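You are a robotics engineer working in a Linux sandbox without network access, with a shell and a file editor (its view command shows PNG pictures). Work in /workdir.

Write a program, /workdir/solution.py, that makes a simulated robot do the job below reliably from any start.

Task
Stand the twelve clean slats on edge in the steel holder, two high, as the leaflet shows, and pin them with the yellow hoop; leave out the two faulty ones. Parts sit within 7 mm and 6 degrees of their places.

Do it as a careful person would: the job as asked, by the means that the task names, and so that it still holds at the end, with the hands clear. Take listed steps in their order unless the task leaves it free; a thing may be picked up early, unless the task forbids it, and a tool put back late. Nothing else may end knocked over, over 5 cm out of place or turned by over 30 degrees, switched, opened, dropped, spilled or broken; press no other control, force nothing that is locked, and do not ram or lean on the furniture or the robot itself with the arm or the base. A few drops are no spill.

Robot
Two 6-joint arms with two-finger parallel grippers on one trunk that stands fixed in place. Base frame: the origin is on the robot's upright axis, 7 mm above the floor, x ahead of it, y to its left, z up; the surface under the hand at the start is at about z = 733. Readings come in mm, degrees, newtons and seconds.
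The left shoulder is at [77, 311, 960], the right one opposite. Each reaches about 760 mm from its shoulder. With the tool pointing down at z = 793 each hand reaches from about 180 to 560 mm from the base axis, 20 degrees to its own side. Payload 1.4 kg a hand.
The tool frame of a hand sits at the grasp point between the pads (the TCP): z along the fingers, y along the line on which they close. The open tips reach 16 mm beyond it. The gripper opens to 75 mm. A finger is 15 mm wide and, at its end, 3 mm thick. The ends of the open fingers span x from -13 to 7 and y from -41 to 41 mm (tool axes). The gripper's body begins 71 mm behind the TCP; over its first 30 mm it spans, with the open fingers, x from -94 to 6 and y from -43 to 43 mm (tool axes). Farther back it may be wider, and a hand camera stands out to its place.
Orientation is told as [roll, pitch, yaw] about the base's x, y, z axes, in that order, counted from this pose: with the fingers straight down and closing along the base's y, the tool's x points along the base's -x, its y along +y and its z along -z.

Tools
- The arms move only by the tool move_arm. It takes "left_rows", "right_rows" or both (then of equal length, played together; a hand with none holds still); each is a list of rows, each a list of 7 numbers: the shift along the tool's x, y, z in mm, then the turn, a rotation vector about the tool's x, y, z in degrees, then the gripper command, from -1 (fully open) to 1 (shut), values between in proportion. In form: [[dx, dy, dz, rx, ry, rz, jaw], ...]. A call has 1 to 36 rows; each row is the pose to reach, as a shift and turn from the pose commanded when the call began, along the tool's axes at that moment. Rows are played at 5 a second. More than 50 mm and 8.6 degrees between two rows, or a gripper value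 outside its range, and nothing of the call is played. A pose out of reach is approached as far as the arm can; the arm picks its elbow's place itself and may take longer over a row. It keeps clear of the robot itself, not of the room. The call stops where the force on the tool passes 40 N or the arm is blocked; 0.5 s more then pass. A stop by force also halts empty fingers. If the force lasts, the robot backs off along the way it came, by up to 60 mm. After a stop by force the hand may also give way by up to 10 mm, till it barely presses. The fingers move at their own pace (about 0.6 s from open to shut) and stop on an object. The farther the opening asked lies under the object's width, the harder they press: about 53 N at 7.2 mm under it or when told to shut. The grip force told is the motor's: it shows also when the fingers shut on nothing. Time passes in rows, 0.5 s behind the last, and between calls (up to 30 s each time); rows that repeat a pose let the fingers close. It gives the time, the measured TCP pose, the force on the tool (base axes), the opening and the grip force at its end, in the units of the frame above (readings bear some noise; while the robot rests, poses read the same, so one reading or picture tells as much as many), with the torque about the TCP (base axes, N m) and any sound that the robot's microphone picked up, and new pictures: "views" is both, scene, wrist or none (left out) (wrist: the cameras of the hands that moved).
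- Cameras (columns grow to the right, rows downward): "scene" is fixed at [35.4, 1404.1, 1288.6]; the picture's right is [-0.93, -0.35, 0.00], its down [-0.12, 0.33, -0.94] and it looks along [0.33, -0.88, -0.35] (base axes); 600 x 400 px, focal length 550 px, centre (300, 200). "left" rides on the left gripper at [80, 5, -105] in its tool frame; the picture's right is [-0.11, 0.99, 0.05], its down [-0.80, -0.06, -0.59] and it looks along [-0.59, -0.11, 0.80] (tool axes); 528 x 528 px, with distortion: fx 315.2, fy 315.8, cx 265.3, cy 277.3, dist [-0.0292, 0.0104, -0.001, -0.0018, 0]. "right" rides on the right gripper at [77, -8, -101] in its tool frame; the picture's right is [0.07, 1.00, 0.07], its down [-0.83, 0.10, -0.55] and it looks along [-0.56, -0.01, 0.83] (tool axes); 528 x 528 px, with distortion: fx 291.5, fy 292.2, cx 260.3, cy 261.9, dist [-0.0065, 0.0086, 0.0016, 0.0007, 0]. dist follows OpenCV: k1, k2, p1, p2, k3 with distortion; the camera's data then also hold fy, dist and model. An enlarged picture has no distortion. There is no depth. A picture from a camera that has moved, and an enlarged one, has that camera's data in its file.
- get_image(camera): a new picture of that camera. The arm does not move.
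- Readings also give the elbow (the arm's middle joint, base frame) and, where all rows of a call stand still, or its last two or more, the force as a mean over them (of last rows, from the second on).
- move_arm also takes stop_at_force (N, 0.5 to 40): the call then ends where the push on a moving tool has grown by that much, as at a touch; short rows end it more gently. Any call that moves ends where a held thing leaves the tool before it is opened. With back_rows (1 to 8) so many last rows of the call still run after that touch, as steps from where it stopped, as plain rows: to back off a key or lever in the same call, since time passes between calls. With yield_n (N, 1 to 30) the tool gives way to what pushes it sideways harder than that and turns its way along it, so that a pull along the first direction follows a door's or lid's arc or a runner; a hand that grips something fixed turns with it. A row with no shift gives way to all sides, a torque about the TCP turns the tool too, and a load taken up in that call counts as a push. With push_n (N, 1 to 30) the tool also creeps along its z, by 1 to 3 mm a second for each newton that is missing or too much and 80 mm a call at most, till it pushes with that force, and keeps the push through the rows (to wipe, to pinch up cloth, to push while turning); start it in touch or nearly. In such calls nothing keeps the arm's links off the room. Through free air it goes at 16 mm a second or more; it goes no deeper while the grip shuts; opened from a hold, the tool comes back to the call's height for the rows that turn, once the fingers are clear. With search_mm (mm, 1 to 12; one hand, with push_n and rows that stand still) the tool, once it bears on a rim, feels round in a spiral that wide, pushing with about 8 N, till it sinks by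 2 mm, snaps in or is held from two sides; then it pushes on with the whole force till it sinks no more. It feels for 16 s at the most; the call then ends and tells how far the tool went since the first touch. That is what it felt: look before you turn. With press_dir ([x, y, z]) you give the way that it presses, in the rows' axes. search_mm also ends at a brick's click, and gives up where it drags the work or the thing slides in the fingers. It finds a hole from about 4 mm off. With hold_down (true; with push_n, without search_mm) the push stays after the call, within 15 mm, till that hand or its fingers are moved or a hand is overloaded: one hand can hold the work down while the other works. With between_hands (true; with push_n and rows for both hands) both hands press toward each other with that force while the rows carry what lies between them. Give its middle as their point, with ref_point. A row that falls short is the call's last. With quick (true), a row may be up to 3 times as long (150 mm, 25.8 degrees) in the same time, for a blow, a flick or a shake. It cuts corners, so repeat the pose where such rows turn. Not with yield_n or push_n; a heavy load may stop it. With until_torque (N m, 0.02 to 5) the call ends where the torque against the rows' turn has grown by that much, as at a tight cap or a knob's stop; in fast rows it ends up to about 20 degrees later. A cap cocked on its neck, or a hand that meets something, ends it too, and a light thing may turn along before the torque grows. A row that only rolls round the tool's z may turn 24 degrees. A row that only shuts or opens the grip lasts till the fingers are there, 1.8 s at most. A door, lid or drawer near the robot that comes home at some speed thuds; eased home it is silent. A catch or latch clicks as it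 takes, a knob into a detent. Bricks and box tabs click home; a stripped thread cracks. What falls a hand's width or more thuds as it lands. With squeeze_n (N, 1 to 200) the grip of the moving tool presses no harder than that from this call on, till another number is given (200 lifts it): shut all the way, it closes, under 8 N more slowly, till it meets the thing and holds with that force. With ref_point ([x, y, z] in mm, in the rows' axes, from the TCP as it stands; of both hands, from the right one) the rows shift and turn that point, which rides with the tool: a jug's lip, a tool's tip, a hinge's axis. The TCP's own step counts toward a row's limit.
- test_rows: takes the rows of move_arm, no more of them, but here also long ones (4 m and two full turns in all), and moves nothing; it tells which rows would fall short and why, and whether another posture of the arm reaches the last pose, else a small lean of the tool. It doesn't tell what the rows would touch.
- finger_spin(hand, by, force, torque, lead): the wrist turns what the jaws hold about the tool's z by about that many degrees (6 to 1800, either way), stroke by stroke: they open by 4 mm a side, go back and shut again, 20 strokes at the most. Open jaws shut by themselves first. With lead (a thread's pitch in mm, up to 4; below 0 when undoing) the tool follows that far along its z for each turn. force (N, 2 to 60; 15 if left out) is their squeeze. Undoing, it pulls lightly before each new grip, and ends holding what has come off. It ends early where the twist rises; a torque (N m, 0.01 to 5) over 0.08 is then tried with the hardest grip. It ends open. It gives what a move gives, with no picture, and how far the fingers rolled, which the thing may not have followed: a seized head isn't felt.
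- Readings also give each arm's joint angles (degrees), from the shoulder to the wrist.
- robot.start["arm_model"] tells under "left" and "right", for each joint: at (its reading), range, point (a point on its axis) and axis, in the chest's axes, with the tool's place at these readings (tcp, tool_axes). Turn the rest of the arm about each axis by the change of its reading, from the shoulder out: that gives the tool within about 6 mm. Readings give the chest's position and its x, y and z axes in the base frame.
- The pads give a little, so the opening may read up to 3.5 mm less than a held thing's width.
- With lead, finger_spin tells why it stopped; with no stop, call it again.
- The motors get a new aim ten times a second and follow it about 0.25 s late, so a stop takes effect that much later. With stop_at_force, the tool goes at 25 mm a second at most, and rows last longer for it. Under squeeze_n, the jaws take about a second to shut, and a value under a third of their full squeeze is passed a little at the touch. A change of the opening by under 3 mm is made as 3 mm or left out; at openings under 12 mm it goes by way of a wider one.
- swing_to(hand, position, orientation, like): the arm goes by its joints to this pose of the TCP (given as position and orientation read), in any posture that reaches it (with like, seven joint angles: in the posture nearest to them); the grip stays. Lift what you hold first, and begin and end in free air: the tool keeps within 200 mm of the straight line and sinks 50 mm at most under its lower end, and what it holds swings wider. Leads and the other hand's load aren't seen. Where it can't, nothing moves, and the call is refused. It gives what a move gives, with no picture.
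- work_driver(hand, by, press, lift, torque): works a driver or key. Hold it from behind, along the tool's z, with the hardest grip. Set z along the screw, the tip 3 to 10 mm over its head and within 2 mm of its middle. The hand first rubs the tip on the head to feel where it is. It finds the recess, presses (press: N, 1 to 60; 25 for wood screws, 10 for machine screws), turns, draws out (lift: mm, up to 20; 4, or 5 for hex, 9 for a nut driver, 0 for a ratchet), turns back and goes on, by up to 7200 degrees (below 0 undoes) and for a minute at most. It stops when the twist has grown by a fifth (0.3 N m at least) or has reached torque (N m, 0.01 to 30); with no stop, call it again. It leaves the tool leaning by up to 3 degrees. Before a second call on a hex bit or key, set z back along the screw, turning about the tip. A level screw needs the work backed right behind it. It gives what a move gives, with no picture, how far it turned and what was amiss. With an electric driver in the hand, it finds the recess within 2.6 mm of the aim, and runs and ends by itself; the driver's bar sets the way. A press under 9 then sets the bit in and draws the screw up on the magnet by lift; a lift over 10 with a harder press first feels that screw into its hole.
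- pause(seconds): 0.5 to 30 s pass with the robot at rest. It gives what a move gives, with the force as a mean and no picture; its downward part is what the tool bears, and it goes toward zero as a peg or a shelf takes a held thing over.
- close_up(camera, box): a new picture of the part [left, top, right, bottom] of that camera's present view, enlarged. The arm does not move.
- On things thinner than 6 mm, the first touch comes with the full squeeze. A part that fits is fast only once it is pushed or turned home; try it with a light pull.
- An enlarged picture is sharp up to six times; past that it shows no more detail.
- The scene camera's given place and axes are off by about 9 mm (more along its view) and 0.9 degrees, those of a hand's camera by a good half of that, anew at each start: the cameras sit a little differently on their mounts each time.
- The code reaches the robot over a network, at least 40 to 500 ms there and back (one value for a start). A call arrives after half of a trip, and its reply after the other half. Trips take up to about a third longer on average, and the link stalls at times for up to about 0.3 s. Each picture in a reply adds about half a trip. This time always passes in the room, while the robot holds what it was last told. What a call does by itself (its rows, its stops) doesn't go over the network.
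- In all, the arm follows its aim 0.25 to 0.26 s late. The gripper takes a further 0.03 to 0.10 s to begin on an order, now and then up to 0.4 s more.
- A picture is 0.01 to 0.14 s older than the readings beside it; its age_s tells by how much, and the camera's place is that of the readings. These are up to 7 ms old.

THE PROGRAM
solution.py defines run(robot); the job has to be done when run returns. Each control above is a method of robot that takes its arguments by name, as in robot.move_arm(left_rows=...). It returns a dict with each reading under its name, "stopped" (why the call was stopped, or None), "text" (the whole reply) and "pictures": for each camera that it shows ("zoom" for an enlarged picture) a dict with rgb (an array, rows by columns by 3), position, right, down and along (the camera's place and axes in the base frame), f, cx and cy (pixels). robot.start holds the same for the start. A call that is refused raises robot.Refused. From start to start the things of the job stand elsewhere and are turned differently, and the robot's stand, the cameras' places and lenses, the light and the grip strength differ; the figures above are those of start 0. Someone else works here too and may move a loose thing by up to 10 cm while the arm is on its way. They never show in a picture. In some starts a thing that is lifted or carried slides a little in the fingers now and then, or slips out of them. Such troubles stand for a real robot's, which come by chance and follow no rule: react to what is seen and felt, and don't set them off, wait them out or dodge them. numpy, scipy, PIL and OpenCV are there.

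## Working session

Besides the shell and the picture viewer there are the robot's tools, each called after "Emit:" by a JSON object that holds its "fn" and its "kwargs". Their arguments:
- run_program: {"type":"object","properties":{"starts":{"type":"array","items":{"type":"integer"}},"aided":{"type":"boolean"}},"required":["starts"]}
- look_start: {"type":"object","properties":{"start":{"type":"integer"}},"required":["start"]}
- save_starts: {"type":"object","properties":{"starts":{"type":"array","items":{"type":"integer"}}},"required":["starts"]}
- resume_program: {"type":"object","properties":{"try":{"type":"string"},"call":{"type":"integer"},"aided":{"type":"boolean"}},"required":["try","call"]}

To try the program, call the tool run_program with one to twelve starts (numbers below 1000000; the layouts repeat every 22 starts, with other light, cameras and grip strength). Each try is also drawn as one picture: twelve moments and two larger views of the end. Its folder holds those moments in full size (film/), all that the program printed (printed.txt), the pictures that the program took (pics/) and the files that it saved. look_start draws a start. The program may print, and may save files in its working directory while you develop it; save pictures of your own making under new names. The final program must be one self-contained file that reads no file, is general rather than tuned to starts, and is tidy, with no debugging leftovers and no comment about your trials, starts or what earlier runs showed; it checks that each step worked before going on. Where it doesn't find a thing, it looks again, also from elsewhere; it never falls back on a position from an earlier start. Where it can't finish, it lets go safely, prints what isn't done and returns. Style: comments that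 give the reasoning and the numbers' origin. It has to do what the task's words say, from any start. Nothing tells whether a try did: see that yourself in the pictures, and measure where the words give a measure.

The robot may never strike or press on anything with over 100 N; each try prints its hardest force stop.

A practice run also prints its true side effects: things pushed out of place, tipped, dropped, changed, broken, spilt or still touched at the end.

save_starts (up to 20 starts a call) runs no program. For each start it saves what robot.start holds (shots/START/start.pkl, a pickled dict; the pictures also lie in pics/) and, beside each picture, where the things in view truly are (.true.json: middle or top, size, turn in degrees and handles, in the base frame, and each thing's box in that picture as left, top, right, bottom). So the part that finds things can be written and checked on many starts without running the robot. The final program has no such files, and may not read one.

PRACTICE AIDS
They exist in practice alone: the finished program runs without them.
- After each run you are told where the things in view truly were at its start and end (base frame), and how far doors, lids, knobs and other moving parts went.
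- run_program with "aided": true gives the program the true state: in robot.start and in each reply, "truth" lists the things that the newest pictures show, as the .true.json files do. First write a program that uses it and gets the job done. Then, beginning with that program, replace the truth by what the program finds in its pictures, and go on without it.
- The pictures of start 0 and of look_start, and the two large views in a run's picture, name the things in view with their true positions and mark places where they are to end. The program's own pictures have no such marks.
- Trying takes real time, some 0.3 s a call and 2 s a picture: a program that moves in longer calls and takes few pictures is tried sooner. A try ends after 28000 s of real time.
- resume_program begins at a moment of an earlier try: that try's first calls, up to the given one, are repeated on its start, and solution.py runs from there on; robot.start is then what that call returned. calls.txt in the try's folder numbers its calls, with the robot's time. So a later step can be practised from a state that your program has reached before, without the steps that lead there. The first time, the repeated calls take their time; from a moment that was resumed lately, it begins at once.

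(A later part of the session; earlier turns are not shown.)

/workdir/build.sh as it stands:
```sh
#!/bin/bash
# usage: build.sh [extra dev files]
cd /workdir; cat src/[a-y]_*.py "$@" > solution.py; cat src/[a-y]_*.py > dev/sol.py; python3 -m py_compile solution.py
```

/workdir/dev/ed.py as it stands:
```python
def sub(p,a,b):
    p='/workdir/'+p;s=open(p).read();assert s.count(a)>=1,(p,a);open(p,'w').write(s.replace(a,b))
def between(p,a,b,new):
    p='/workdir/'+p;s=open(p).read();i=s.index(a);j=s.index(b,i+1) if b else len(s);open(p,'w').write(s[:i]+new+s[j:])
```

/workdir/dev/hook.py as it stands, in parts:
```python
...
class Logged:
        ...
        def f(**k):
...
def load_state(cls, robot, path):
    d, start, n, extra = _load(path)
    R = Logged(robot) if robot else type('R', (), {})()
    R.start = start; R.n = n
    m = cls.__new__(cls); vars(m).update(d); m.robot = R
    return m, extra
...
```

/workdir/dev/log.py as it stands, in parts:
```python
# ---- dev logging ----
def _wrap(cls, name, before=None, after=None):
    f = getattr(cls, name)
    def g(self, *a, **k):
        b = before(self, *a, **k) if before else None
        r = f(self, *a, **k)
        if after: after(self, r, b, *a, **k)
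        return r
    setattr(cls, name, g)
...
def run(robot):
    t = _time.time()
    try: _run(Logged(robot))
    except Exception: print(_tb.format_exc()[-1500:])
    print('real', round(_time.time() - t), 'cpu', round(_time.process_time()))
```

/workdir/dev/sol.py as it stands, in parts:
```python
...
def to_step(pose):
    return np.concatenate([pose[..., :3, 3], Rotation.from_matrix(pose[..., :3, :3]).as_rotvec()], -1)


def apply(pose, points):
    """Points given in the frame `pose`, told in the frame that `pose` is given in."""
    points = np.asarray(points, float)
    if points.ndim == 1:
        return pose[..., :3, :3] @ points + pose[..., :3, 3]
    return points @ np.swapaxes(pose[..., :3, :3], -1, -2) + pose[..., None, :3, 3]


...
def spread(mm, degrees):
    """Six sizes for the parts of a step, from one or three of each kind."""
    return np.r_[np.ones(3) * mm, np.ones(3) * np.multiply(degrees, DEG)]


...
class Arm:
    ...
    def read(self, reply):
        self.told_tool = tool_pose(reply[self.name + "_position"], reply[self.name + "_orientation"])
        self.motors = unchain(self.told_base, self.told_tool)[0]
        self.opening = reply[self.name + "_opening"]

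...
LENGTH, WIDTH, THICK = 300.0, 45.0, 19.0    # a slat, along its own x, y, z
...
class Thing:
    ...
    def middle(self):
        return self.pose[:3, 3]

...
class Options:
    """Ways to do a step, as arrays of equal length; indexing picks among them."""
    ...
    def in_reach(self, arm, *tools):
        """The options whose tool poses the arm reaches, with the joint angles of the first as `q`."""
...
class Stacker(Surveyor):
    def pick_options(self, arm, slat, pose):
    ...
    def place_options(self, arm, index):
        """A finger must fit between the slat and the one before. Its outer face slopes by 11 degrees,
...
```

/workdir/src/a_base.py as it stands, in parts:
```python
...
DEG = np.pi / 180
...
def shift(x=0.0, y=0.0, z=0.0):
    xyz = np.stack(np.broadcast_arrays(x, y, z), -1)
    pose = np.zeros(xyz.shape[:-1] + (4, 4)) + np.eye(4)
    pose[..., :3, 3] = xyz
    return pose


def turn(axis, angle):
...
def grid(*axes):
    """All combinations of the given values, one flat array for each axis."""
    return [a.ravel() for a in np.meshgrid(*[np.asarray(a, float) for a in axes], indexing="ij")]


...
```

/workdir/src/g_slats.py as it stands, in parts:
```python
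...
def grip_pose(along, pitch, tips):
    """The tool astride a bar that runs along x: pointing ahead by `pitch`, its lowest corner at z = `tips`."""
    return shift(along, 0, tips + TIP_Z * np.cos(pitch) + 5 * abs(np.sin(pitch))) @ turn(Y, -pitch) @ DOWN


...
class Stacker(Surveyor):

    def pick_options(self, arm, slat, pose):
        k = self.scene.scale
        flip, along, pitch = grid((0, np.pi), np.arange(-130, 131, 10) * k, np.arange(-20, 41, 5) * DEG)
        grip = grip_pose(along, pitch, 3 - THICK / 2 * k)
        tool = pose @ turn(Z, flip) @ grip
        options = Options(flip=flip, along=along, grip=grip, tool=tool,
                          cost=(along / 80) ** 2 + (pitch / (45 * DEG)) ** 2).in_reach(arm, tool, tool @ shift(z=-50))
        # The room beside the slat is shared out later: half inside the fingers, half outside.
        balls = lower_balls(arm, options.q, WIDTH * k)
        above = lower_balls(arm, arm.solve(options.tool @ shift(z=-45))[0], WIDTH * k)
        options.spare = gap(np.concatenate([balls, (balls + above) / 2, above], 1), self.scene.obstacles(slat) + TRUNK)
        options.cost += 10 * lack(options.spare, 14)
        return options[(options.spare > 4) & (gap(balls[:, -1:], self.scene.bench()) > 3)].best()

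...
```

```bash
cd /workdir; grep -v '^\[state' runs/015_start0/printed.txt | head -40; grep -v '^\[state' runs/015_start1/printed.txt | head -45
```

```text
  67   122 survey k 0.958 z 730.9 n 14 flaws [0.0, 0.15, 0.41] holder [425.4 -59.9 730.9] hoop [453.1 128.  884.1]
  67   122 pick right [ 423.6 -126.   740. ] along 19.0 spare 17.4
  76   147   held right True [ 0.  -0.  -1.  -0.  -0.2 -0. ] [(31, 35)] open 42.7
  82   155  place 0 left along -29.0 out 0.0 spare 10.0
  85   162   held left True [ 3.5  0.  -0.5 -0.1 -0.4 -0. ] [(52, 69)] open 17.5
  94   173   seen 0 [-0.  -0.1 -0.2  0.1  0.  -0.1] 0.85
  94   173 pick right [ 366.4 -213.8  740. ] along 19.0 spare 44.6
 103   187   held right True [ 2.3 -0.  -0.9 -0.  -0.2  0. ] [(32, 36)] open 42.5
 110   196  place 1 left along -29.0 out 0.0 spare 31.9
 113   203   held left True [-0.7  0.1  0.8 -0.  -0.1 -0. ] [(55, 70)] open 17.5
 121   218   seen 1 [-0.3  0.1 -0.2  0.1 -0.  -0. ] 0.76
 121   218 pick right [ 365.7 -306.   740. ] along 29.0 spare 24.0
 130   234   held right True [ 2.9 -0.  -1.6 -0.  -0.2  0. ] [(32, 35)] open 42.7
 135   241  place 2 left along -19.0 out 0.0 spare 47.4
 138   249   held left True [-1.1  0.1  1.  -0.  -0.3 -0. ] [(54, 69)] open 17.5
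 146   258   seen 2 [-0.4  0.5  0.   0.1 -0.  -0.1] 0.71
 146   258 pick left [501.1 266.6 740. ] along 29.0 spare 24.4
 156   282   held left True [ 4.4  0.  -0.8 -0.1  0.2  0. ] [(38, 42)] open 42.5
 160   288  place 3 right along -19.0 out 0.0 spare 48.6
 164   301   held right True [-3.9 -0.3  0.3  0.   0.   0.2] [(50, 70)] open 17.5
 173   314   seen 3 [ 0.  -0.4 -0.3  0.   0.  -0.1] 0.92
 173   314 pick left [526.7 408.9 740. ] along -29.0 spare 13.3
 184   338   held left True [-0.8  0.  -1.1 -0.1 -0.1  0. ] [(32, 37)] open 42.5
 188   345  place 4 right along 19.0 out 0.0 spare 35.3
 192   356   held right True [ 0.3 -0.2  0.6  0.  -0.   0.1] [(46, 69)] open 17.5
 201   370   seen 4 [-0.6 -0.7 -0.2  0.1 -0.1 -0.1] 0.62
 201   370 pick left [580.2 521.7 740. ] along -38.0 spare 47.2
 210   392   held left True [ 1.9  0.   0.3 -0.1  6.9  0. ] [(28, 28)] open 42.2
 214   398  place 5 right along 10.0 out 0.0 spare 44.3
 218   408   held right True [-2.2 -0.2  0.9  0.   0.1  0.1] [(45, 69)] open 17.5
 226   421   seen 5 [-0.5 -0.6 -0.3  0.1 -0.1 -0.2] 0.9
 226   421 pick right [ 400.7 -491.8  740. ] along 29.0 spare 41.5
 236   439   held right True [ 2.  -0.   1.   0.  -2.4  0. ] [(34, 36)] open 42.7
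 241   446  place 6 left along -19.0 out 0.0 spare 39.4
 244   452   held left True [-0.1  0.  -0.1  0.   0.1 -0. ] [(47, 70)] open 17.5
 252   462   seen 6 [ 0.6  0.7 -0.1  0.   0.   0. ] 0.52
 252   462 pick right [ 329.1 -576.2  740. ] along 19.0 spare 127.2
 261   479   held right True [ 0.6  0.  -0.6 -0.  -0.1 -0. ] [(34, 36)] open 42.7
 267   487  place 7 left along -29.0 out 0.0 spare 39.4
 270   493   held left True [ 3.6  0.  -1.4  0.  -0.  -0. ] [(49, 72)] open 17.5
  67   120 survey k 1.006 z 736.7 n 14 flaws [0.0, 0.15, 0.45] holder [448.6   7.5 736.7] hoop [436.  199.4 897.9]
  67   120 pick right [472.3 -86.4 746.2] along 20.0 spare 14.7
  76   144   held right True [-7.9  0.   1.6 -0.   0.2 -0. ] [(25, 35)] open 44.6
  80   150  place 0 left along -30.0 out 0.0 spare 16.9
  83   157   held left True [ 7.8  0.1 -0.8 -0.1 -0.3 -0.1] [(65, 69)] open 18.4
  91   168   seen 0 [-1.2 -0.5 -0.3  0.1  0.1  0.1] 1.0
  91   168 pick right [ 439.7 -158.5  746.2] along 30.0 spare 39.2
 100   185   held right True [-0.8 -0.   0.2 -0.   0.1 -0. ] [(30, 32)] open 44.6
 106   193  place 1 left along -20.0 out 0.0 spare 22.5
 109   200   held left True [ 0.2  0.  -0.6 -0.  -0.  -0. ] [(53, 69)] open 18.7
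 117   211   seen 1 [-1.3 -0.4 -0.1  0.1  0.  -0. ] 0.72
 117   211 pick right [ 492.4 -245.7  746.2] along 30.0 spare 14.0
 126   228   held right True [-1.6 -0.   0.4 -0.  -0.  -0. ] [(29, 32)] open 44.6
 132   236  place 2 left along -20.0 out 0.0 spare 44.6
 135   243   held left True [ 0.3 -0.   1.6  0.  -0.3  0. ] [(55, 67)] open 18.7
 143   252   seen 2 [-1.6 -1.3 -0.3  0.1  0.  -0. ] 0.72
 143   252 pick left [442.7 265.2 746.2] along 30.0 spare 13.1
 152   271   held left True [-0.3  0.  -0.8  0.   0.1 -0. ] [(33, 37)] open 45.0
 156   278  place 3 right along -20.0 out 0.0 spare 51.7
 160   288   held right True [ 0.5 -0.   0.1  0.  -0.2 -0. ] [(57, 71)] open 18.7
 169   301   seen 3 [-1.9 -0.3 -0.2  0.  -0.  -0. ] 0.97
 169   301 pick left [379.3 355.  746.2] along 20.0 spare 13.2
 179   325   held left True [ 0.   0.  -0.8  0.   0.   0. ] [(34, 39)] open 44.6
 183   331  place 4 right along -30.0 out 0.0 spare 47.9
 187   342   held right True [ 0.3 -0.   3.   0.1  2.8 -0.1] [(57, 71)] open 18.4
 195   354   seen 4 [-1.6 -0.7 -0.2  0.1  0.   0. ] 0.78
 195   354 pick left [372.  503.7 746.2] along 30.0 spare 28.6
 205   376   held left True [-4.5  0.   1.3  0.1 -4.3  0. ] [(35, 38)] open 44.6
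 211   383  place 5 right along -20.0 out 0.0 spare 51.8
 215   394   held right True [ 5.6 -0.1 -0.1  0.  -0.3  0. ] [(52, 71)] open 18.7
 224   406   seen 5 [-2.3 -0.5 -0.2  0.1  0.  -0. ] 0.79
 224   406 pick right [ 468.6 -388.9  746.2] along 30.0 spare 23.4
 233   422   held right True [ 0.7 -0.  -0.7 -0.  -0.1  0. ] [(31, 33)] open 44.6
 238   429  place 6 left along -20.0 out 0.0 spare 44.1
 241   436   held left True [-1.9  0.1 -0.5 -0.   0.2 -0. ] [(58, 70)] open 18.7
 249   446   seen 6 [-0.7 -3.  -0.2  0.   0.1 -0.1] 0.74
 249   446   push 6 (0, -9.5, -16.0) 1 2.5
 257   464   seen 6 [-1.4  0.4  0.1 -0.  -0.   0. ] 0.71
 257   464 pick right [ 454.5 -502.4  746.2] along 30.0 spare 129.6
 266   481   held right True [-1.4 -0.   0.2 -0.  -0.1 -0. ] [(28, 32)] open 44.6
 271   488  place 7 left along -20.0 out 0.0 spare 51.9
 274   496   held left True [ 0.7  0.1  1.8 -0.   1.7 -0. ] [(61, 71)] open 18.4
 283   507   seen 7 [-1.4  1.3  0.2 -0.  -0.1 -0.1] 0.47
 283   507 pick right [ 482.1 -311.5  746.2] along 0.0 spare 97.3
 289   519  lay [ 482.1 -431.5  746.2]
```

```bash
cd /workdir/dev; export OMP_NUM_THREADS=1 OPENBLAS_NUM_THREADS=1; cat > /tmp/t.py <<'EOF'
import sys;sys.path.insert(0,'/workdir/dev')
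exec(open('/workdir/dev/sol.py').read()+open('/workdir/dev/hook.py').read())
m,_=load_state(Job,None,'/workdir/runs/015_start0/state_337.pkl');sc=m.scene
for s in sc.loose:print(s.middle,apply(inv(sc.holder.pose),s.middle),s.flaw)
print(to_step(inv(sc.holder.pose)@sc.hoop.pose)/spread(1,1))
s=min(sc.loose,key=lambda s:norm(s.middle[:2]-[470,176]))
print(to_step(inv(sc.holder.pose)@s.pose)/spread(1,1))
for a in m.arms:
  o=m.pick_options(a,s,s.pose);print(len(o),o.along,o.spare,o.flip)
pl=m.place_options(m.right,10);print(np.unique(pl.along))
EOF
python3 /tmp/t.py
```

```text
[469.7 176.  740. ] [  9.8 239.9   9.1] 0.0
[705.9 283.6 740. ] [228.1 380.4   9.1] 0.0
[ 392.3 -381.9  740. ] [  13.7 -323.4    9.1] 0.15137803373097491
[482.6 351.1 740. ] [ -2.7 415.    9.1] 0.4109419991772933
[  0.3 189.9 153.2  -0.   -0.   -0.2]
[  9.8 239.9   9.1  -0.   -0.    1. ]
0 [] [] []
0 [] [] []
[-124.6 -115.  -105.4  -95.8  -86.3  -76.7  -67.1  -57.5  -47.9  -38.3  -28.8  -19.2   -9.6    0.     9.6   19.2   28.8   38.3]
```

```bash
cd /workdir && cat > /tmp/e.py <<'EOF'
import sys;sys.path.insert(0,'/workdir/dev')
from ed import *
between('src/g_slats.py','''    def pick_options''','''        # The room beside''','''    def pick_options(self, arm, slat, pose):
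        """Grips across a lying slat. Beside the hoop or the stack the hand leans away from them."""
        k = self.scene.scale
        flip, along, pitch, lean = grid((0, np.pi), np.arange(-130, 131, 10) * k, np.arange(-20, 41, 5) * DEG,
                                        np.array([0, -10, 10]) * DEG)
        grip = grip_pose(along, pitch, 3 - THICK / 2 * k)
        tool = pose @ turn(Z, flip) @ shift(z=(WIDTH / 2 * k + 4) * abs(lean)) @ turn(X, lean) @ grip
        options = Options(flip=flip, along=along, grip=grip, tool=tool,
                          cost=(along / 80) ** 2 + (pitch / (45 * DEG)) ** 2 + 1.5 * (lean != 0))
        options = options.in_reach(arm, tool, tool @ shift(z=-50))
''')
sub('dev/log.py','def _wrap(','''import builtins as _b
_logf = open('log.txt', 'w', buffering=1)
def print(*a, **k): _b.print(*a, file=_logf, **k)
def _say(*a): print(*a); _b.print(*a)
def _wrap(''')
between('dev/log.py','    except Exception:',None,'''    except Exception as e:
        print(_tb.format_exc()); _say('EXC', repr(e), '>'.join(f.name for f in _tb.extract_tb(e.__traceback__)[2:] if f.name != 'g'))
    _say('real', round(_time.time() - t), 'cpu', round(_time.process_time()))
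''')
EOF
python3 /tmp/e.py; ./build.sh dev/hook.py dev/log.py; export OMP_NUM_THREADS=1 OPENBLAS_NUM_THREADS=1; python3 /tmp/t.py | tail -n +7 | cut -c1-200 | head
```

```text
266 [  28.8   38.3   19.2   19.2   28.8    9.6   47.9   38.3   19.2   28.8    9.6   47.9    9.6    0.     0.    57.5    0.    28.8   38.3   57.5   38.3   19.2   -9.6   47.9   -9.6   67.1    9.6   -9.6
   57.5    0.   -19.2  -19.2    0.    67.1    9.6  -19.2   28.8   38.3   76.7   -9.6   19.2   47.9   -9.6   67.1  -28.8   76.7    9.6   57.5   47.9   19.2  -28.8  -28.8  -19.2    0.    67.1  -19.2
   86.3  -38.3   -9.6   76.7  -38.3   86.3  -28.8   38.3   28.8  -38.3   47.9  -28.8   19.2   57.5  -19.2    9.6   86.3   95.8   67.1  -47.9   28.8  -38.3  -47.9    0.    76.7  -47.9  -38.3   76.7
  115.   -28.8   95.8   -9.6   86.3   38.3   47.9  -57.5   28.8   -9.6  -47.9  115.   -19.2   57.5  -57.5   95.8  105.4   19.2  -57.5  -47.9  -38.3  -19.2  105.4  124.6   67.1  124.6    9.6   95.8
  -28.8  115.     0.    76.7  124.6    0.   -57.5  -28.8  -67.1  -47.9  -67.1   86.3  -57.5  -67.1  105.4   -9.6  -38.3   47.9   38.3  124.6   57.5   28.8  -38.3   95.8   67.1   19.2  -67.1  -19.2
  -57.5  -76.7  115.    76.7    9.6  -67.1  -76.7  -47.9  -76.7  105.4  -47.9   86.3    0.   -28.8  124.6   47.9   38.3  -76.7  -67.1   57.5   95.8   -9.6   28.8  -86.3  -57.5   67.1  -38.3  -76.7
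   19.2  -38.3  -86.3  -86.3  -57.5   76.7  105.4  -19.2    9.6  115.   -47.9   86.3  -28.8  124.6  -76.7    0.   -86.3  -47.9  -67.1   95.8  -28.8  -95.8  -67.1  -86.3  -95.8   -9.6  -57.5  -95.8
  105.4  -38.3  -57.5  -86.3  -19.2  115.   -95.8  -76.7  -76.7 -105.4  -67.1  -95.8 -105.4 -105.4  -28.8  -47.9  -67.1  -95.8 -124.6  -86.3 -124.6 -124.6 -105.4  -86.3  -38.3 -124.6  -76.7  -57.5
 -124.6 -115.  -105.4 -124.6 -115.   -76.7 -115.  -115.   -47.9 -105.4 -115.   -95.8 -115.   -95.8 -115.   -67.1 -115.   -86.3 -124.6 -115.   -86.3  -57.5  -76.7 -105.4 -105.4  -95.8  -67.1  -95.8
 -124.6  -86.3 -115.  -105.4  -76.7 -105.4  -95.8  -86.3 -124.6 -115.  -105.4  -95.8 -124.6 -105.4] [ 9.2  9.4  9.   8.9  9.1  8.8  9.5  9.3  8.9  9.1  8.7  9.5  8.8  8.6  8.6  9.7  8.6  8.9  9.1  9.7
```

Emit:
{"fn": "run_program", "kwargs": {"starts": [2,3,4,5,6,7,8,9,10,11,12,13], "aided": true}}

```text
start 2: the program ran to its end; ended at 172 s after 93 calls; force stops 0; side effects: none; picture: runs/016_start2/film.png
truly, at the start (base frame, mm): clean slat middle [386.0, 219.0, 740.0], turned 14.0 degrees; clean slat middle [351.0, 314.0, 740.0], turned 14.0 degrees; clean slat middle [315.0, 472.0, 740.0], turned 5.0 degrees; clean slat middle [430.0, 569.0, 740.0], turned 8.0 degrees; clean slat middle [249.0, 665.0, 740.0], turned 2.0 degrees; clean slat middle [468.0, -98.0, 740.0], turned 10.0 degrees; clean slat middle [470.0, -175.0, 740.0], turned 6.0 degrees; clean slat middle [490.0, -263.0, 740.0], turned 15.0 degrees; clean slat middle [504.0, -419.0, 740.0], turned 7.0 degrees; clean slat middle [745.0, -455.0, 740.0], turned -156.0 degrees; clean slat middle [615.0, 193.0, 740.0], turned 95.0 degrees; clean slat middle [711.0, -160.0, 740.0],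 turned -81.0 degrees; yellow keeper hoop middle [383.0, 163.0, 819.0], turned -77.0 degrees; blue-grey slat middle [330.0, 381.0, 740.0], turned 14.0 degrees; knot-ridden slat middle [509.0, -334.0, 740.0], turned 12.0 degrees
truly, at the end (base frame, mm): clean slat middle [386.0, 219.0, 740.0], turned 14.0 degrees; clean slat middle [351.0, 314.0, 740.0], turned 14.0 degrees; clean slat middle [315.0, 472.0, 740.0], turned 5.0 degrees; clean slat middle [430.0, 569.0, 740.0], turned 8.0 degrees; clean slat middle [249.0, 665.0, 740.0], turned 2.0 degrees; clean slat middle [400.0, 86.0, 784.0], turned 13.0 degrees; clean slat middle [470.0, -175.0, 740.0], turned 6.0 degrees; clean slat middle [490.0, -263.0, 740.0], turned 15.0 degrees; clean slat middle [504.0, -419.0, 740.0], turned 7.0 degrees; clean slat middle [745.0, -455.0, 740.0], turned -156.0 degrees; clean slat middle [615.0, 193.0, 740.0], turned 95.0 degrees; clean slat middle [711.0, -160.0, 740.0], turned -81.0 degrees; yellow keeper hoop middle [383.0, 163.0, 819.0], turned -77.0 degrees; blue-grey slat middle [330.0, 381.0, 740.0], turned 14.0 degrees; knot-ridden slat middle [509.0, -334.0, 740.0], turned 12.0 degrees; slat row leaflet middle [797.0, 142.0, 869.0], turned -77.0 degrees
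EXC Trouble('a move ended early: out of reach') add_slat>pick>travel>follow>play
real 163 cpu 19

start 3: the program ran to its end; ended at 311 s after 176 calls; force stops 0; side effects: row slat1 is still touched; row slat8 is still touched; picture: runs/016_start3/film.png
truly, at the start (base frame, mm): clean slat middle [482.0, 185.0, 752.0], turned 0.0 degrees; clean slat middle [474.0, 264.0, 752.0], turned -1.0 degrees; clean slat middle [514.0, 415.0, 752.0], turned 5.0 degrees; clean slat middle [501.0, 492.0, 752.0], turned 0.0 degrees; clean slat middle [494.0, 612.0, 752.0], turned 162.0 degrees; clean slat middle [500.0, -164.0, 752.0], turned -5.0 degrees; clean slat middle [502.0, -240.0, 752.0], turned -2.0 degrees; clean slat middle [490.0, -330.0, 752.0], turned 1.0 degrees; clean slat middle [560.0, -489.0, 752.0], turned -1.0 degrees; clean slat middle [470.0, -613.0, 752.0], turned -177.0 degrees; clean slat middle [725.0, 334.0, 752.0], turned -91.0 degrees; clean slat middle [706.0, -87.0, 752.0], turned 96.0 degrees; yellow keeper hoop middle [496.0, 116.0, 830.0], turned -89.0 degrees; blue-grey slat middle [489.0, 340.0, 752.0], turned 2.0 degrees; knot-ridden slat middle [516.0, -405.0, 752.0], turned 4.0 degrees
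truly, at the end (base frame, mm): clean slat middle [498.0, -23.0, 796.0], turned 1.0 degrees; clean slat middle [474.0, 264.0, 752.0], turned -1.0 degrees; clean slat middle [514.0, 415.0, 752.0], turned 5.0 degrees; clean slat middle [501.0, 492.0, 752.0], turned 0.0 degrees; clean slat middle [494.0, 612.0, 752.0], turned 162.0 degrees; clean slat middle [497.0, 37.0, 796.0], turned 1.0 degrees; clean slat middle [497.0, 18.0, 796.0], turned 1.0 degrees; clean slat middle [497.0, -2.0, 796.0], turned 1.0 degrees; clean slat middle [560.0, -489.0, 752.0], turned -1.0 degrees; clean slat middle [470.0, -613.0, 752.0], turned -177.0 degrees; clean slat middle [725.0, 334.0, 752.0], turned -91.0 degrees; clean slat middle [706.0, -87.0, 752.0], turned 96.0 degrees; yellow keeper hoop middle [496.0, 116.0, 830.0], turned -89.0 degrees; blue-grey slat middle [489.0, 340.0, 752.0], turned 2.0 degrees; knot-ridden slat middle [516.0, -405.0, 752.0], turned 4.0 degrees; slat row leaflet middle [889.0, 30.0, 877.0], turned -86.0 degrees
EXC Trouble('a move ended early: out of reach') add_slat>place>line>follow>play
real 250 cpu 23

start 4: the program ran to its end; ended at 1037 s after 514 calls; force stops 0; side effects: row knotty was pushed out of place; row stained was pushed out of place; picture: runs/016_start4/film.png
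truly, at the start (base frame, mm): clean slat middle [498.0, 213.0, 754.0], turned -2.0 degrees; clean slat middle [478.0, 289.0, 754.0], turned 0.0 degrees; clean slat middle [486.0, 437.0, 754.0], turned 0.0 degrees; clean slat middle [508.0, 534.0, 754.0], turned 9.0 degrees; clean slat middle [531.0, 642.0, 754.0], turned -175.0 degrees; clean slat middle [484.0, -161.0, 754.0], turned 3.0 degrees; clean slat middle [485.0, -227.0, 754.0], turned 2.0 degrees; clean slat middle [507.0, -295.0, 754.0], turned 4.0 degrees; clean slat middle [467.0, -455.0, 754.0], turned -8.0 degrees; clean slat middle [509.0, -572.0, 754.0], turned 14.0 degrees; clean slat middle [743.0, 358.0, 754.0], turned -90.0 degrees; clean slat middle [706.0, -233.0, 754.0], turned -86.0 degrees; yellow keeper hoop middle [485.0, 138.0, 832.0], turned -90.0 degrees; knot-ridden slat middle [496.0, -373.0, 754.0], turned -1.0 degrees; blue-grey slat middle [483.0, 363.0, 754.0], turned 1.0 degrees
truly, at the end (base frame, mm): clean slat middle [483.0, -27.0, 798.0], turned 1.0 degrees; clean slat middle [483.0, -46.0, 798.0], turned 1.0 degrees; clean slat middle [484.0, 2.0, 844.0], turned 0.0 degrees; clean slat middle [484.0, -18.0, 844.0], turned 180.0 degrees; clean slat middle [484.0, 60.0, 844.0], turned 0.0 degrees; clean slat middle [485.0, 41.0, 844.0], turned 0.0 degrees; clean slat middle [633.0, 387.0, 754.0], turned -126.0 degrees; clean slat middle [485.0, 21.0, 844.0], turned 0.0 degrees; yellow keeper hoop middle [485.0, 138.0, 832.0], turned -90.0 degrees; blue-grey slat middle [444.0, 483.0, 754.0], turned 0.0 degrees; panel pins tin middle [901.0, 322.0, 772.0], turned -125.0 degrees; beeswax tin middle [922.0, 444.0, 762.0], turned -55.0 degrees; slat row leaflet middle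 [852.0, -28.0, 874.0], turned -91.0 degrees; knot-ridden slat middle [478.0, -473.0, 754.0], turned -1.0 degrees; wood filler tin middle [890.0, 571.0, 777.0], turned -121.0 degrees; grease tin middle [870.0, -303.0, 774.0], turned -116.0 degrees
EXC Trouble("the slat isn't where it was") add_slat>pick
real 803 cpu 39

start 5: the program ran to its end; ended at 1037 s after 543 calls; force stops 0; side effects: none; picture: runs/016_start5/film.png
truly, at the start (base frame, mm): clean slat middle [453.0, 290.0, 749.0], turned 1.0 degrees; clean slat middle [456.0, 370.0, 749.0], turned 3.0 degrees; clean slat middle [454.0, 517.0, 749.0], turned -2.0 degrees; clean slat middle [458.0, 632.0, 749.0], turned -2.0 degrees; clean slat middle [433.0, 733.0, 749.0], turned -175.0 degrees; clean slat middle [444.0, -45.0, 749.0], turned -1.0 degrees; clean slat middle [442.0, -124.0, 749.0], turned -2.0 degrees; clean slat middle [456.0, -206.0, 749.0], turned -8.0 degrees; clean slat middle [447.0, -382.0, 749.0], turned 0.0 degrees; clean slat middle [505.0, -470.0, 749.0], turned 11.0 degrees; clean slat middle [674.0, 375.0, 749.0], turned -83.0 degrees; clean slat middle [705.0, -200.0, 749.0], turned -87.0 degrees; yellow keeper hoop middle [462.0, 211.0, 830.0], turned -88.0 degrees; blue-grey slat middle [452.0, 436.0, 749.0], turned 2.0 degrees; knot-ridden slat middle [500.0, -300.0, 749.0], turned -2.0 degrees
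truly, at the end (base frame, mm): clean slat middle [464.0, 74.0, 794.0], turned 2.0 degrees; clean slat middle [465.0, 54.0, 794.0], turned 2.0 degrees; clean slat middle [466.0, 34.0, 794.0], turned 2.0 degrees; clean slat middle [465.0, 74.0, 842.0], turned 2.0 degrees; clean slat middle [465.0, 54.0, 842.0], turned -178.0 degrees; clean slat middle [463.0, 114.0, 794.0], turned 2.0 degrees; clean slat middle [463.0, 134.0, 794.0], turned 2.0 degrees; clean slat middle [464.0, 94.0, 794.0], turned 2.0 degrees; clean slat middle [463.0, 134.0, 842.0], turned 2.0 degrees; clean slat middle [463.0, 114.0, 842.0], turned 2.0 degrees; clean slat middle [465.0, 34.0, 842.0], turned -178.0 degrees; clean slat middle [464.0, 94.0, 842.0], turned -178.0 degrees; yellow keeper hoop middle [465.0, -205.0, 746.0], turned -91.0 degrees; blue-grey slat middle [451.0, 438.0, 749.0], turned 3.0 degrees; knot-ridden slat middle [501.0, -302.0, 756.0], turned -2.0 degrees
real 904 cpu 45

start 6: the program ran to its end; ended at 1137 s after 515 calls; force stops 0; side effects: none; picture: runs/016_start6/film.png
truly, at the start (base frame, mm): clean slat middle [434.0, 364.0, 746.0], turned 8.0 degrees; clean slat middle [398.0, 449.0, 746.0], turned 13.0 degrees; clean slat middle [391.0, 608.0, 746.0], turned 17.0 degrees; clean slat middle [387.0, 694.0, 746.0], turned 18.0 degrees; clean slat middle [369.0, 762.0, 746.0], turned 16.0 degrees; clean slat middle [466.0, 26.0, 746.0], turned 14.0 degrees; clean slat middle [477.0, -59.0, 746.0], turned 9.0 degrees; clean slat middle [471.0, -133.0, 746.0], turned 5.0 degrees; clean slat middle [540.0, -285.0, 746.0], turned 13.0 degrees; clean slat middle [699.0, -371.0, 746.0], turned 11.0 degrees; clean slat middle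 [648.0, 576.0, 746.0], turned -78.0 degrees; clean slat middle [765.0, -118.0, 746.0], turned -62.0 degrees; yellow keeper hoop middle [455.0, 306.0, 823.0], turned -82.0 degrees; knot-ridden slat middle [539.0, -199.0, 746.0], turned 7.0 degrees; blue-grey slat middle [420.0, 528.0, 746.0], turned 9.0 degrees
truly, at the end (base frame, mm): clean slat middle [476.0, 152.0, 789.0], turned 8.0 degrees; clean slat middle [474.0, 171.0, 789.0], turned 8.0 degrees; clean slat middle [479.0, 132.0, 789.0], turned 8.0 degrees; clean slat middle [474.0, 171.0, 835.0], turned 8.0 degrees; clean slat middle [477.0, 152.0, 835.0], turned 8.0 degrees; clean slat middle [466.0, 228.0, 789.0], turned 8.0 degrees; clean slat middle [468.0, 209.0, 789.0], turned 8.0 degrees; clean slat middle [471.0, 190.0, 789.0], turned 8.0 degrees; clean slat middle [466.0, 228.0, 835.0], turned 8.0 degrees; clean slat middle [469.0, 209.0, 835.0], turned 8.0 degrees; clean slat middle [479.0, 132.0, 835.0], turned 8.0 degrees; clean slat middle [471.0, 190.0, 835.0], turned -172.0 degrees; yellow keeper hoop middle [481.0, 112.0, 824.0], turned -82.0 degrees; blue-grey slat middle [420.0, 528.0, 746.0], turned 9.0 degrees; knot-ridden slat middle [538.0, -195.0, 746.0], turned 8.0 degrees
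real 894 cpu 39

start 7: the program ran to its end; ended at 341 s after 183 calls; force stops 0; side effects: row hoop is still touched; picture: runs/016_start7/film.png
truly, at the start (base frame, mm): clean slat middle [452.0, 99.0, 750.0], turned 3.0 degrees; clean slat middle [479.0, 198.0, 750.0], turned 2.0 degrees; clean slat middle [463.0, 343.0, 750.0], turned 3.0 degrees; clean slat middle [506.0, 435.0, 750.0], turned -8.0 degrees; clean slat middle [517.0, 517.0, 750.0], turned -178.0 degrees; clean slat middle [450.0, -221.0, 750.0], turned 3.0 degrees; clean slat middle [451.0, -318.0, 750.0], turned -10.0 degrees; clean slat middle [442.0, -400.0, 750.0], turned -4.0 degrees; clean slat middle [548.0, -704.0, 750.0], turned -21.0 degrees; clean slat middle [499.0, -546.0, 750.0], turned 178.0 degrees; clean slat middle [672.0, 89.0, 750.0], turned -90.0 degrees; clean slat middle [681.0, -380.0, 750.0], turned -95.0 degrees; yellow keeper hoop middle [467.0, 45.0, 821.0], turned -93.0 degrees; knot-ridden slat middle [448.0, -469.0, 750.0], turned -3.0 degrees; blue-grey slat middle [475.0, 274.0, 750.0], turned 5.0 degrees
truly, at the end (base frame, mm): clean slat middle [452.0, 99.0, 750.0], turned 3.0 degrees; clean slat middle [462.0, -92.0, 790.0], turned -3.0 degrees; clean slat middle [463.0, 343.0, 750.0], turned 3.0 degrees; clean slat middle [506.0, 435.0, 750.0], turned -8.0 degrees; clean slat middle [517.0, 517.0, 750.0], turned -178.0 degrees; clean slat middle [465.0, -39.0, 790.0], turned -3.0 degrees; clean slat middle [463.0, -56.0, 790.0], turned -3.0 degrees; clean slat middle [463.0, -74.0, 790.0], turned -3.0 degrees; clean slat middle [548.0, -704.0, 750.0], turned -21.0 degrees; clean slat middle [499.0, -546.0, 750.0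], turned 178.0 degrees; clean slat middle [672.0, 89.0, 750.0], turned -90.0 degrees; clean slat middle [681.0, -380.0, 750.0], turned -95.0 degrees; yellow keeper hoop middle [467.0, 46.0, 821.0], turned -93.0 degrees; blue-grey slat middle [475.0, 274.0, 750.0], turned 5.0 degrees; knot-ridden slat middle [448.0, -469.0, 750.0], turned -3.0 degrees; slat row leaflet middle [856.0, -99.0, 873.0], turned -93.0 degrees
EXC Trouble("the slat isn't where it was") add_slat>pick
real 305 cpu 24

start 8: the program ran to its end; ended at 584 s after 318 calls; force stops 0; side effects: row knotty was pushed out of place; picture: runs/016_start8/film.png
truly, at the start (base frame, mm): clean slat middle [434.0, 267.0, 758.0], turned 8.0 degrees; clean slat middle [458.0, 342.0, 758.0], turned 8.0 degrees; clean slat middle [424.0, 503.0, 758.0], turned 6.0 degrees; clean slat middle [396.0, 596.0, 758.0], turned 8.0 degrees; clean slat middle [558.0, 752.0, 758.0], turned -171.0 degrees; clean slat middle [516.0, -65.0, 758.0], turned 15.0 degrees; clean slat middle [522.0, -154.0, 758.0], turned 8.0 degrees; clean slat middle [489.0, -228.0, 758.0], turned 8.0 degrees; clean slat middle [495.0, -398.0, 758.0], turned 3.0 degrees; clean slat middle [704.0, -461.0, 758.0], turned 20.0 degrees; clean slat middle [718.0, 501.0, 758.0], turned 84.0 degrees; clean slat middle [738.0, -209.0, 758.0], turned -80.0 degrees; yellow keeper hoop middle [457.0, 200.0, 838.0], turned -84.0 degrees; knot-ridden slat middle [528.0, -307.0, 758.0], turned 6.0 degrees; blue-grey slat middle [429.0, 418.0, 758.0], turned 10.0 degrees
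truly, at the end (base frame, mm): clean slat middle [472.0, 64.0, 803.0], turned 6.0 degrees; clean slat middle [474.0, 45.0, 803.0], turned 6.0 degrees; clean slat middle [476.0, 24.0, 803.0], turned 7.0 degrees; clean slat middle [396.0, 596.0, 758.0], turned 8.0 degrees; clean slat middle [558.0, 752.0, 758.0], turned -171.0 degrees; clean slat middle [465.0, 123.0, 803.0], turned 6.0 degrees; clean slat middle [469.0, 84.0, 803.0], turned 6.0 degrees; clean slat middle [465.0, 123.0, 850.0], turned 6.0 degrees; clean slat middle [467.0, 104.0, 850.0], turned 6.0 degrees; clean slat middle [718.0, 501.0, 758.0], turned 84.0 degrees; clean slat middle [469.0, 84.0, 850.0], turned -174.0 degrees; yellow keeper hoop middle [457.0, 200.0, 838.0], turned -84.0 degrees; knot-ridden slat middle [469.0, -384.0, 758.0], turned 6.0 degrees; blue-grey slat middle [429.0, 418.0, 758.0], turned 10.0 degrees; slat row leaflet middle [873.0, 103.0, 890.0], turned -85.0 degrees
EXC Trouble('a move ended early: out of reach') add_slat>true_up>inspect>view_from>travel>follow>play
real 533 cpu 31

start 9: the program ran to its end; ended at 346 s after 174 calls; force stops 0; side effects: row slat2 is still touched; picture: runs/016_start9/film.png
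truly, at the start (base frame, mm): clean slat middle [431.0, 240.0, 751.0], turned 5.0 degrees; clean slat middle [391.0, 326.0, 751.0], turned 15.0 degrees; clean slat middle [416.0, 484.0, 751.0], turned 12.0 degrees; clean slat middle [338.0, 566.0, 751.0], turned 4.0 degrees; clean slat middle [433.0, 685.0, 751.0], turned 16.0 degrees; clean slat middle [465.0, -77.0, 751.0], turned 3.0 degrees; clean slat middle [441.0, -161.0, 751.0], turned 12.0 degrees; clean slat middle [531.0, -239.0, 751.0], turned 5.0 degrees; clean slat middle [501.0, -439.0, 751.0], turned -8.0 degrees; clean slat middle [627.0, -526.0, 751.0], turned -175.0 degrees; clean slat middle [630.0, 396.0, 751.0], turned -86.0 degrees; clean slat middle [715.0, -198.0, 751.0], turned -68.0 degrees; yellow keeper hoop middle [432.0, 191.0, 823.0], turned -81.0 degrees; blue-grey slat middle [399.0, 414.0, 751.0], turned 11.0 degrees; knot-ridden slat middle [518.0, -314.0, 751.0], turned 3.0 degrees
truly, at the end (base frame, mm): clean slat middle [431.0, 240.0, 751.0], turned 5.0 degrees; clean slat middle [448.0, 45.0, 808.0], turned 9.0 degrees; clean slat middle [416.0, 484.0, 751.0], turned 12.0 degrees; clean slat middle [338.0, 566.0, 751.0], turned 4.0 degrees; clean slat middle [433.0, 685.0, 751.0], turned 16.0 degrees; clean slat middle [446.0, 110.0, 792.0], turned 9.0 degrees; clean slat middle [449.0, 92.0, 791.0], turned 9.0 degrees; clean slat middle [451.0, 74.0, 792.0], turned 9.0 degrees; clean slat middle [501.0, -439.0, 751.0], turned -8.0 degrees; clean slat middle [627.0, -526.0, 751.0], turned -175.0 degrees; clean slat middle [630.0, 396.0, 751.0], turned -86.0 degrees; clean slat middle [715.0, -198.0, 751.0], turned -68.0 degrees; yellow keeper hoop middle [432.0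, 191.0, 823.0], turned -81.0 degrees; knot-ridden slat middle [518.0, -314.0, 751.0], turned 3.0 degrees; blue-grey slat middle [399.0, 414.0, 751.0], turned 11.0 degrees; slat row leaflet middle [827.0, 124.0, 882.0], turned -81.0 degrees
EXC Trouble('a move ended early: out of reach') add_slat>place>line>follow>play
real 311 cpu 25

start 10: the program ran to its end; ended at 698 s after 380 calls; force stops 0; side effects: none; picture: runs/016_start10/film.png
truly, at the start (base frame, mm): clean slat middle [416.0, 148.0, 740.0], turned 1.0 degrees; clean slat middle [463.0, 250.0, 740.0], turned -2.0 degrees; clean slat middle [410.0, 392.0, 740.0], turned 5.0 degrees; clean slat middle [435.0, 480.0, 740.0], turned 6.0 degrees; clean slat middle [464.0, 602.0, 740.0], turned 162.0 degrees; clean slat middle [440.0, -174.0, 740.0], turned 0.0 degrees; clean slat middle [374.0, -258.0, 740.0], turned -3.0 degrees; clean slat middle [368.0, -331.0, 740.0], turned -4.0 degrees; clean slat middle [374.0, -492.0, 740.0], turned 0.0 degrees; clean slat middle [426.0, -613.0, 740.0], turned -178.0 degrees; clean slat middle [697.0, 458.0, 740.0], turned 63.0 degrees; clean slat middle [645.0, -233.0, 740.0], turned -87.0 degrees; yellow keeper hoop middle [429.0, 90.0, 816.0], turned -92.0 degrees; blue-grey slat middle [434.0, 315.0, 740.0], turned -2.0 degrees; knot-ridden slat middle [420.0, -420.0, 740.0], turned 3.0 degrees
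truly, at the end (base frame, mm): clean slat middle [423.0, -65.0, 783.0], turned -2.0 degrees; clean slat middle [422.0, -84.0, 783.0], turned -2.0 degrees; clean slat middle [423.0, -46.0, 828.0], turned -2.0 degrees; clean slat middle [423.0, -65.0, 828.0], turned 178.0 degrees; clean slat middle [426.0, 10.0, 783.0], turned -2.0 degrees; clean slat middle [425.0, -8.0, 783.0], turned -2.0 degrees; clean slat middle [426.0, 11.0, 828.0], turned -2.0 degrees; clean slat middle [425.0, -8.0, 828.0], turned 178.0 degrees; clean slat middle [697.0, 458.0, 740.0], turned 63.0 degrees; clean slat middle [424.0, -27.0, 828.0], turned -2.0 degrees; yellow keeper hoop middle [429.0, 90.0, 816.0], turned -92.0 degrees; panel pins tin middle [822.0, 267.0, 759.0], turned -132.0 degrees; blue-grey slat middle [434.0, 315.0, 740.0], turned -2.0 degrees; beeswax tin middle [882.0, 357.0, 751.0], turned -106.0 degrees; wood filler tin middle [845.0, 502.0, 766.0], turned -94.0 degrees; knot-ridden slat middle [420.0, -420.0, 740.0], turned 3.0 degrees
EXC Trouble("the slat isn't where it was") add_slat>pick
real 603 cpu 34

start 11: the program ran to its end; ended at 625 s after 298 calls; force stops 0; side effects: none; picture: runs/016_start11/film.png
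truly, at the start (base frame, mm): clean slat middle [419.0, 233.0, 755.0], turned 7.0 degrees; clean slat middle [436.0, 311.0, 755.0], turned 4.0 degrees; clean slat middle [433.0, 469.0, 755.0], turned -2.0 degrees; clean slat middle [435.0, 538.0, 755.0], turned -3.0 degrees; clean slat middle [456.0, 671.0, 755.0], turned 2.0 degrees; clean slat middle [422.0, -94.0, 755.0], turned 0.0 degrees; clean slat middle [435.0, -180.0, 755.0], turned -6.0 degrees; clean slat middle [435.0, -263.0, 755.0], turned -6.0 degrees; clean slat middle [555.0, -447.0, 755.0], turned -7.0 degrees; clean slat middle [546.0, -569.0, 755.0], turned 169.0 degrees; clean slat middle [672.0, 328.0, 755.0], turned -87.0 degrees; clean slat middle [744.0, -232.0, 755.0], turned -87.0 degrees; yellow keeper hoop middle [432.0, 170.0, 837.0], turned -90.0 degrees; knot-ridden slat middle [432.0, -346.0, 755.0], turned -8.0 degrees; blue-grey slat middle [429.0, 395.0, 755.0], turned 1.0 degrees
truly, at the end (base frame, mm): clean slat middle [431.0, 33.0, 801.0], turned 0.0 degrees; clean slat middle [431.0, 13.0, 801.0], turned 0.0 degrees; clean slat middle [429.0, -8.0, 801.0], turned 0.0 degrees; clean slat middle [435.0, 538.0, 755.0], turned -3.0 degrees; clean slat middle [456.0, 671.0, 755.0], turned 2.0 degrees; clean slat middle [431.0, 94.0, 801.0], turned 0.0 degrees; clean slat middle [431.0, 74.0, 801.0], turned 0.0 degrees; clean slat middle [430.0, 54.0, 801.0], turned 0.0 degrees; clean slat middle [431.0, 94.0, 849.0], turned 0.0 degrees; clean slat middle [431.0, 74.0, 849.0], turned 180.0 degrees; clean slat middle [672.0, 328.0, 755.0], turned -87.0 degrees; clean slat middle [649.0, -268.0, 755.0], turned -55.0 degrees; yellow keeper hoop middle [432.0, 170.0, 837.0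], turned -90.0 degrees; knot-ridden slat middle [432.0, -346.0, 755.0], turned -8.0 degrees; grease tin middle [871.0, -251.0, 777.0], turned -94.0 degrees; staples tin middle [844.0, -386.0, 769.0], turned -87.0 degrees
EXC Trouble("the slat isn't where it was") add_slat>pick
real 518 cpu 29

start 12: the program ran to its end; ended at 787 s after 446 calls; force stops 0; side effects: none; picture: runs/016_start12/film.png
truly, at the start (base frame, mm): clean slat middle [371.0, 259.0, 755.0], turned 13.0 degrees; clean slat middle [388.0, 331.0, 755.0], turned 11.0 degrees; clean slat middle [367.0, 489.0, 755.0], turned 12.0 degrees; clean slat middle [375.0, 706.0, 755.0], turned -163.0 degrees; clean slat middle [318.0, 584.0, 755.0], turned 29.0 degrees; clean slat middle [487.0, -75.0, 755.0], turned 11.0 degrees; clean slat middle [505.0, -151.0, 755.0], turned 9.0 degrees; clean slat middle [489.0, -230.0, 755.0], turned 13.0 degrees; clean slat middle [548.0, -384.0, 755.0], turned 14.0 degrees; clean slat middle [646.0, -485.0, 755.0], turned 1.0 degrees; clean slat middle [583.0, 430.0, 755.0], turned -78.0 degrees; clean slat middle [721.0, -149.0, 755.0], turned -72.0 degrees; yellow keeper hoop middle [431.0, 195.0, 832.0], turned -76.0 degrees; knot-ridden slat middle [566.0, -304.0, 755.0], turned 14.0 degrees; blue-grey slat middle [377.0, 413.0, 755.0], turned 13.0 degrees
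truly, at the end (base frame, mm): clean slat middle [473.0, 24.0, 798.0], turned 14.0 degrees; clean slat middle [472.0, 24.0, 844.0], turned -166.0 degrees; clean slat middle [468.0, 43.0, 844.0], turned 14.0 degrees; clean slat middle [450.0, 118.0, 798.0], turned 14.0 degrees; clean slat middle [450.0, 118.0, 844.0], turned 14.0 degrees; clean slat middle [454.0, 99.0, 844.0], turned 14.0 degrees; clean slat middle [463.0, 62.0, 844.0], turned 14.0 degrees; clean slat middle [459.0, 80.0, 844.0], turned 14.0 degrees; yellow keeper hoop middle [548.0, -204.0, 752.0], turned -78.0 degrees; blue-grey slat middle [377.0, 413.0, 755.0], turned 13.0 degrees; knot-ridden slat middle [574.0, -308.0, 755.0], turned 12.0 degrees
real 717 cpu 33

start 13: the program ran to its end; ended at 932 s after 502 calls; force stops 0; side effects: none; picture: runs/016_start13/film.png
truly, at the start (base frame, mm): clean slat middle [501.0, 124.0, 740.0], turned 0.0 degrees; clean slat middle [540.0, 189.0, 740.0], turned 1.0 degrees; clean slat middle [528.0, 343.0, 740.0], turned -7.0 degrees; clean slat middle [522.0, 430.0, 740.0], turned 2.0 degrees; clean slat middle [553.0, 565.0, 740.0], turned -21.0 degrees; clean slat middle [475.0, -224.0, 740.0], turned -16.0 degrees; clean slat middle [458.0, -305.0, 740.0], turned -11.0 degrees; clean slat middle [456.0, -378.0, 740.0], turned -8.0 degrees; clean slat middle [475.0, -563.0, 740.0], turned -14.0 degrees; clean slat middle [445.0, -688.0, 740.0], turned 159.0 degrees; clean slat middle [747.0, 213.0, 740.0], turned -102.0 degrees; clean slat middle [684.0, -309.0, 740.0], turned -99.0 degrees; yellow keeper hoop middle [495.0, 50.0, 819.0], turned -98.0 degrees; knot-ridden slat middle [432.0, -462.0, 740.0],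 turned -12.0 degrees; blue-grey slat middle [524.0, 273.0, 740.0], turned -8.0 degrees
truly, at the end (base frame, mm): clean slat middle [469.0, -128.0, 785.0], turned -8.0 degrees; clean slat middle [475.0, -85.0, 831.0], turned -8.0 degrees; clean slat middle [472.0, -105.0, 831.0], turned -8.0 degrees; clean slat middle [484.0, -27.0, 785.0], turned -8.0 degrees; clean slat middle [484.0, -27.0, 831.0], turned -8.0 degrees; clean slat middle [481.0, -47.0, 831.0], turned 172.0 degrees; clean slat middle [469.0, -124.0, 831.0], turned -8.0 degrees; clean slat middle [478.0, -66.0, 831.0], turned -8.0 degrees; yellow keeper hoop middle [499.0, -293.0, 738.0], turned -108.0 degrees; knot-ridden slat middle [432.0, -462.0, 740.0], turned -12.0 degrees; blue-grey slat middle [528.0, 273.0, 740.0], turned -8.0 degrees
real 805 cpu 38
```

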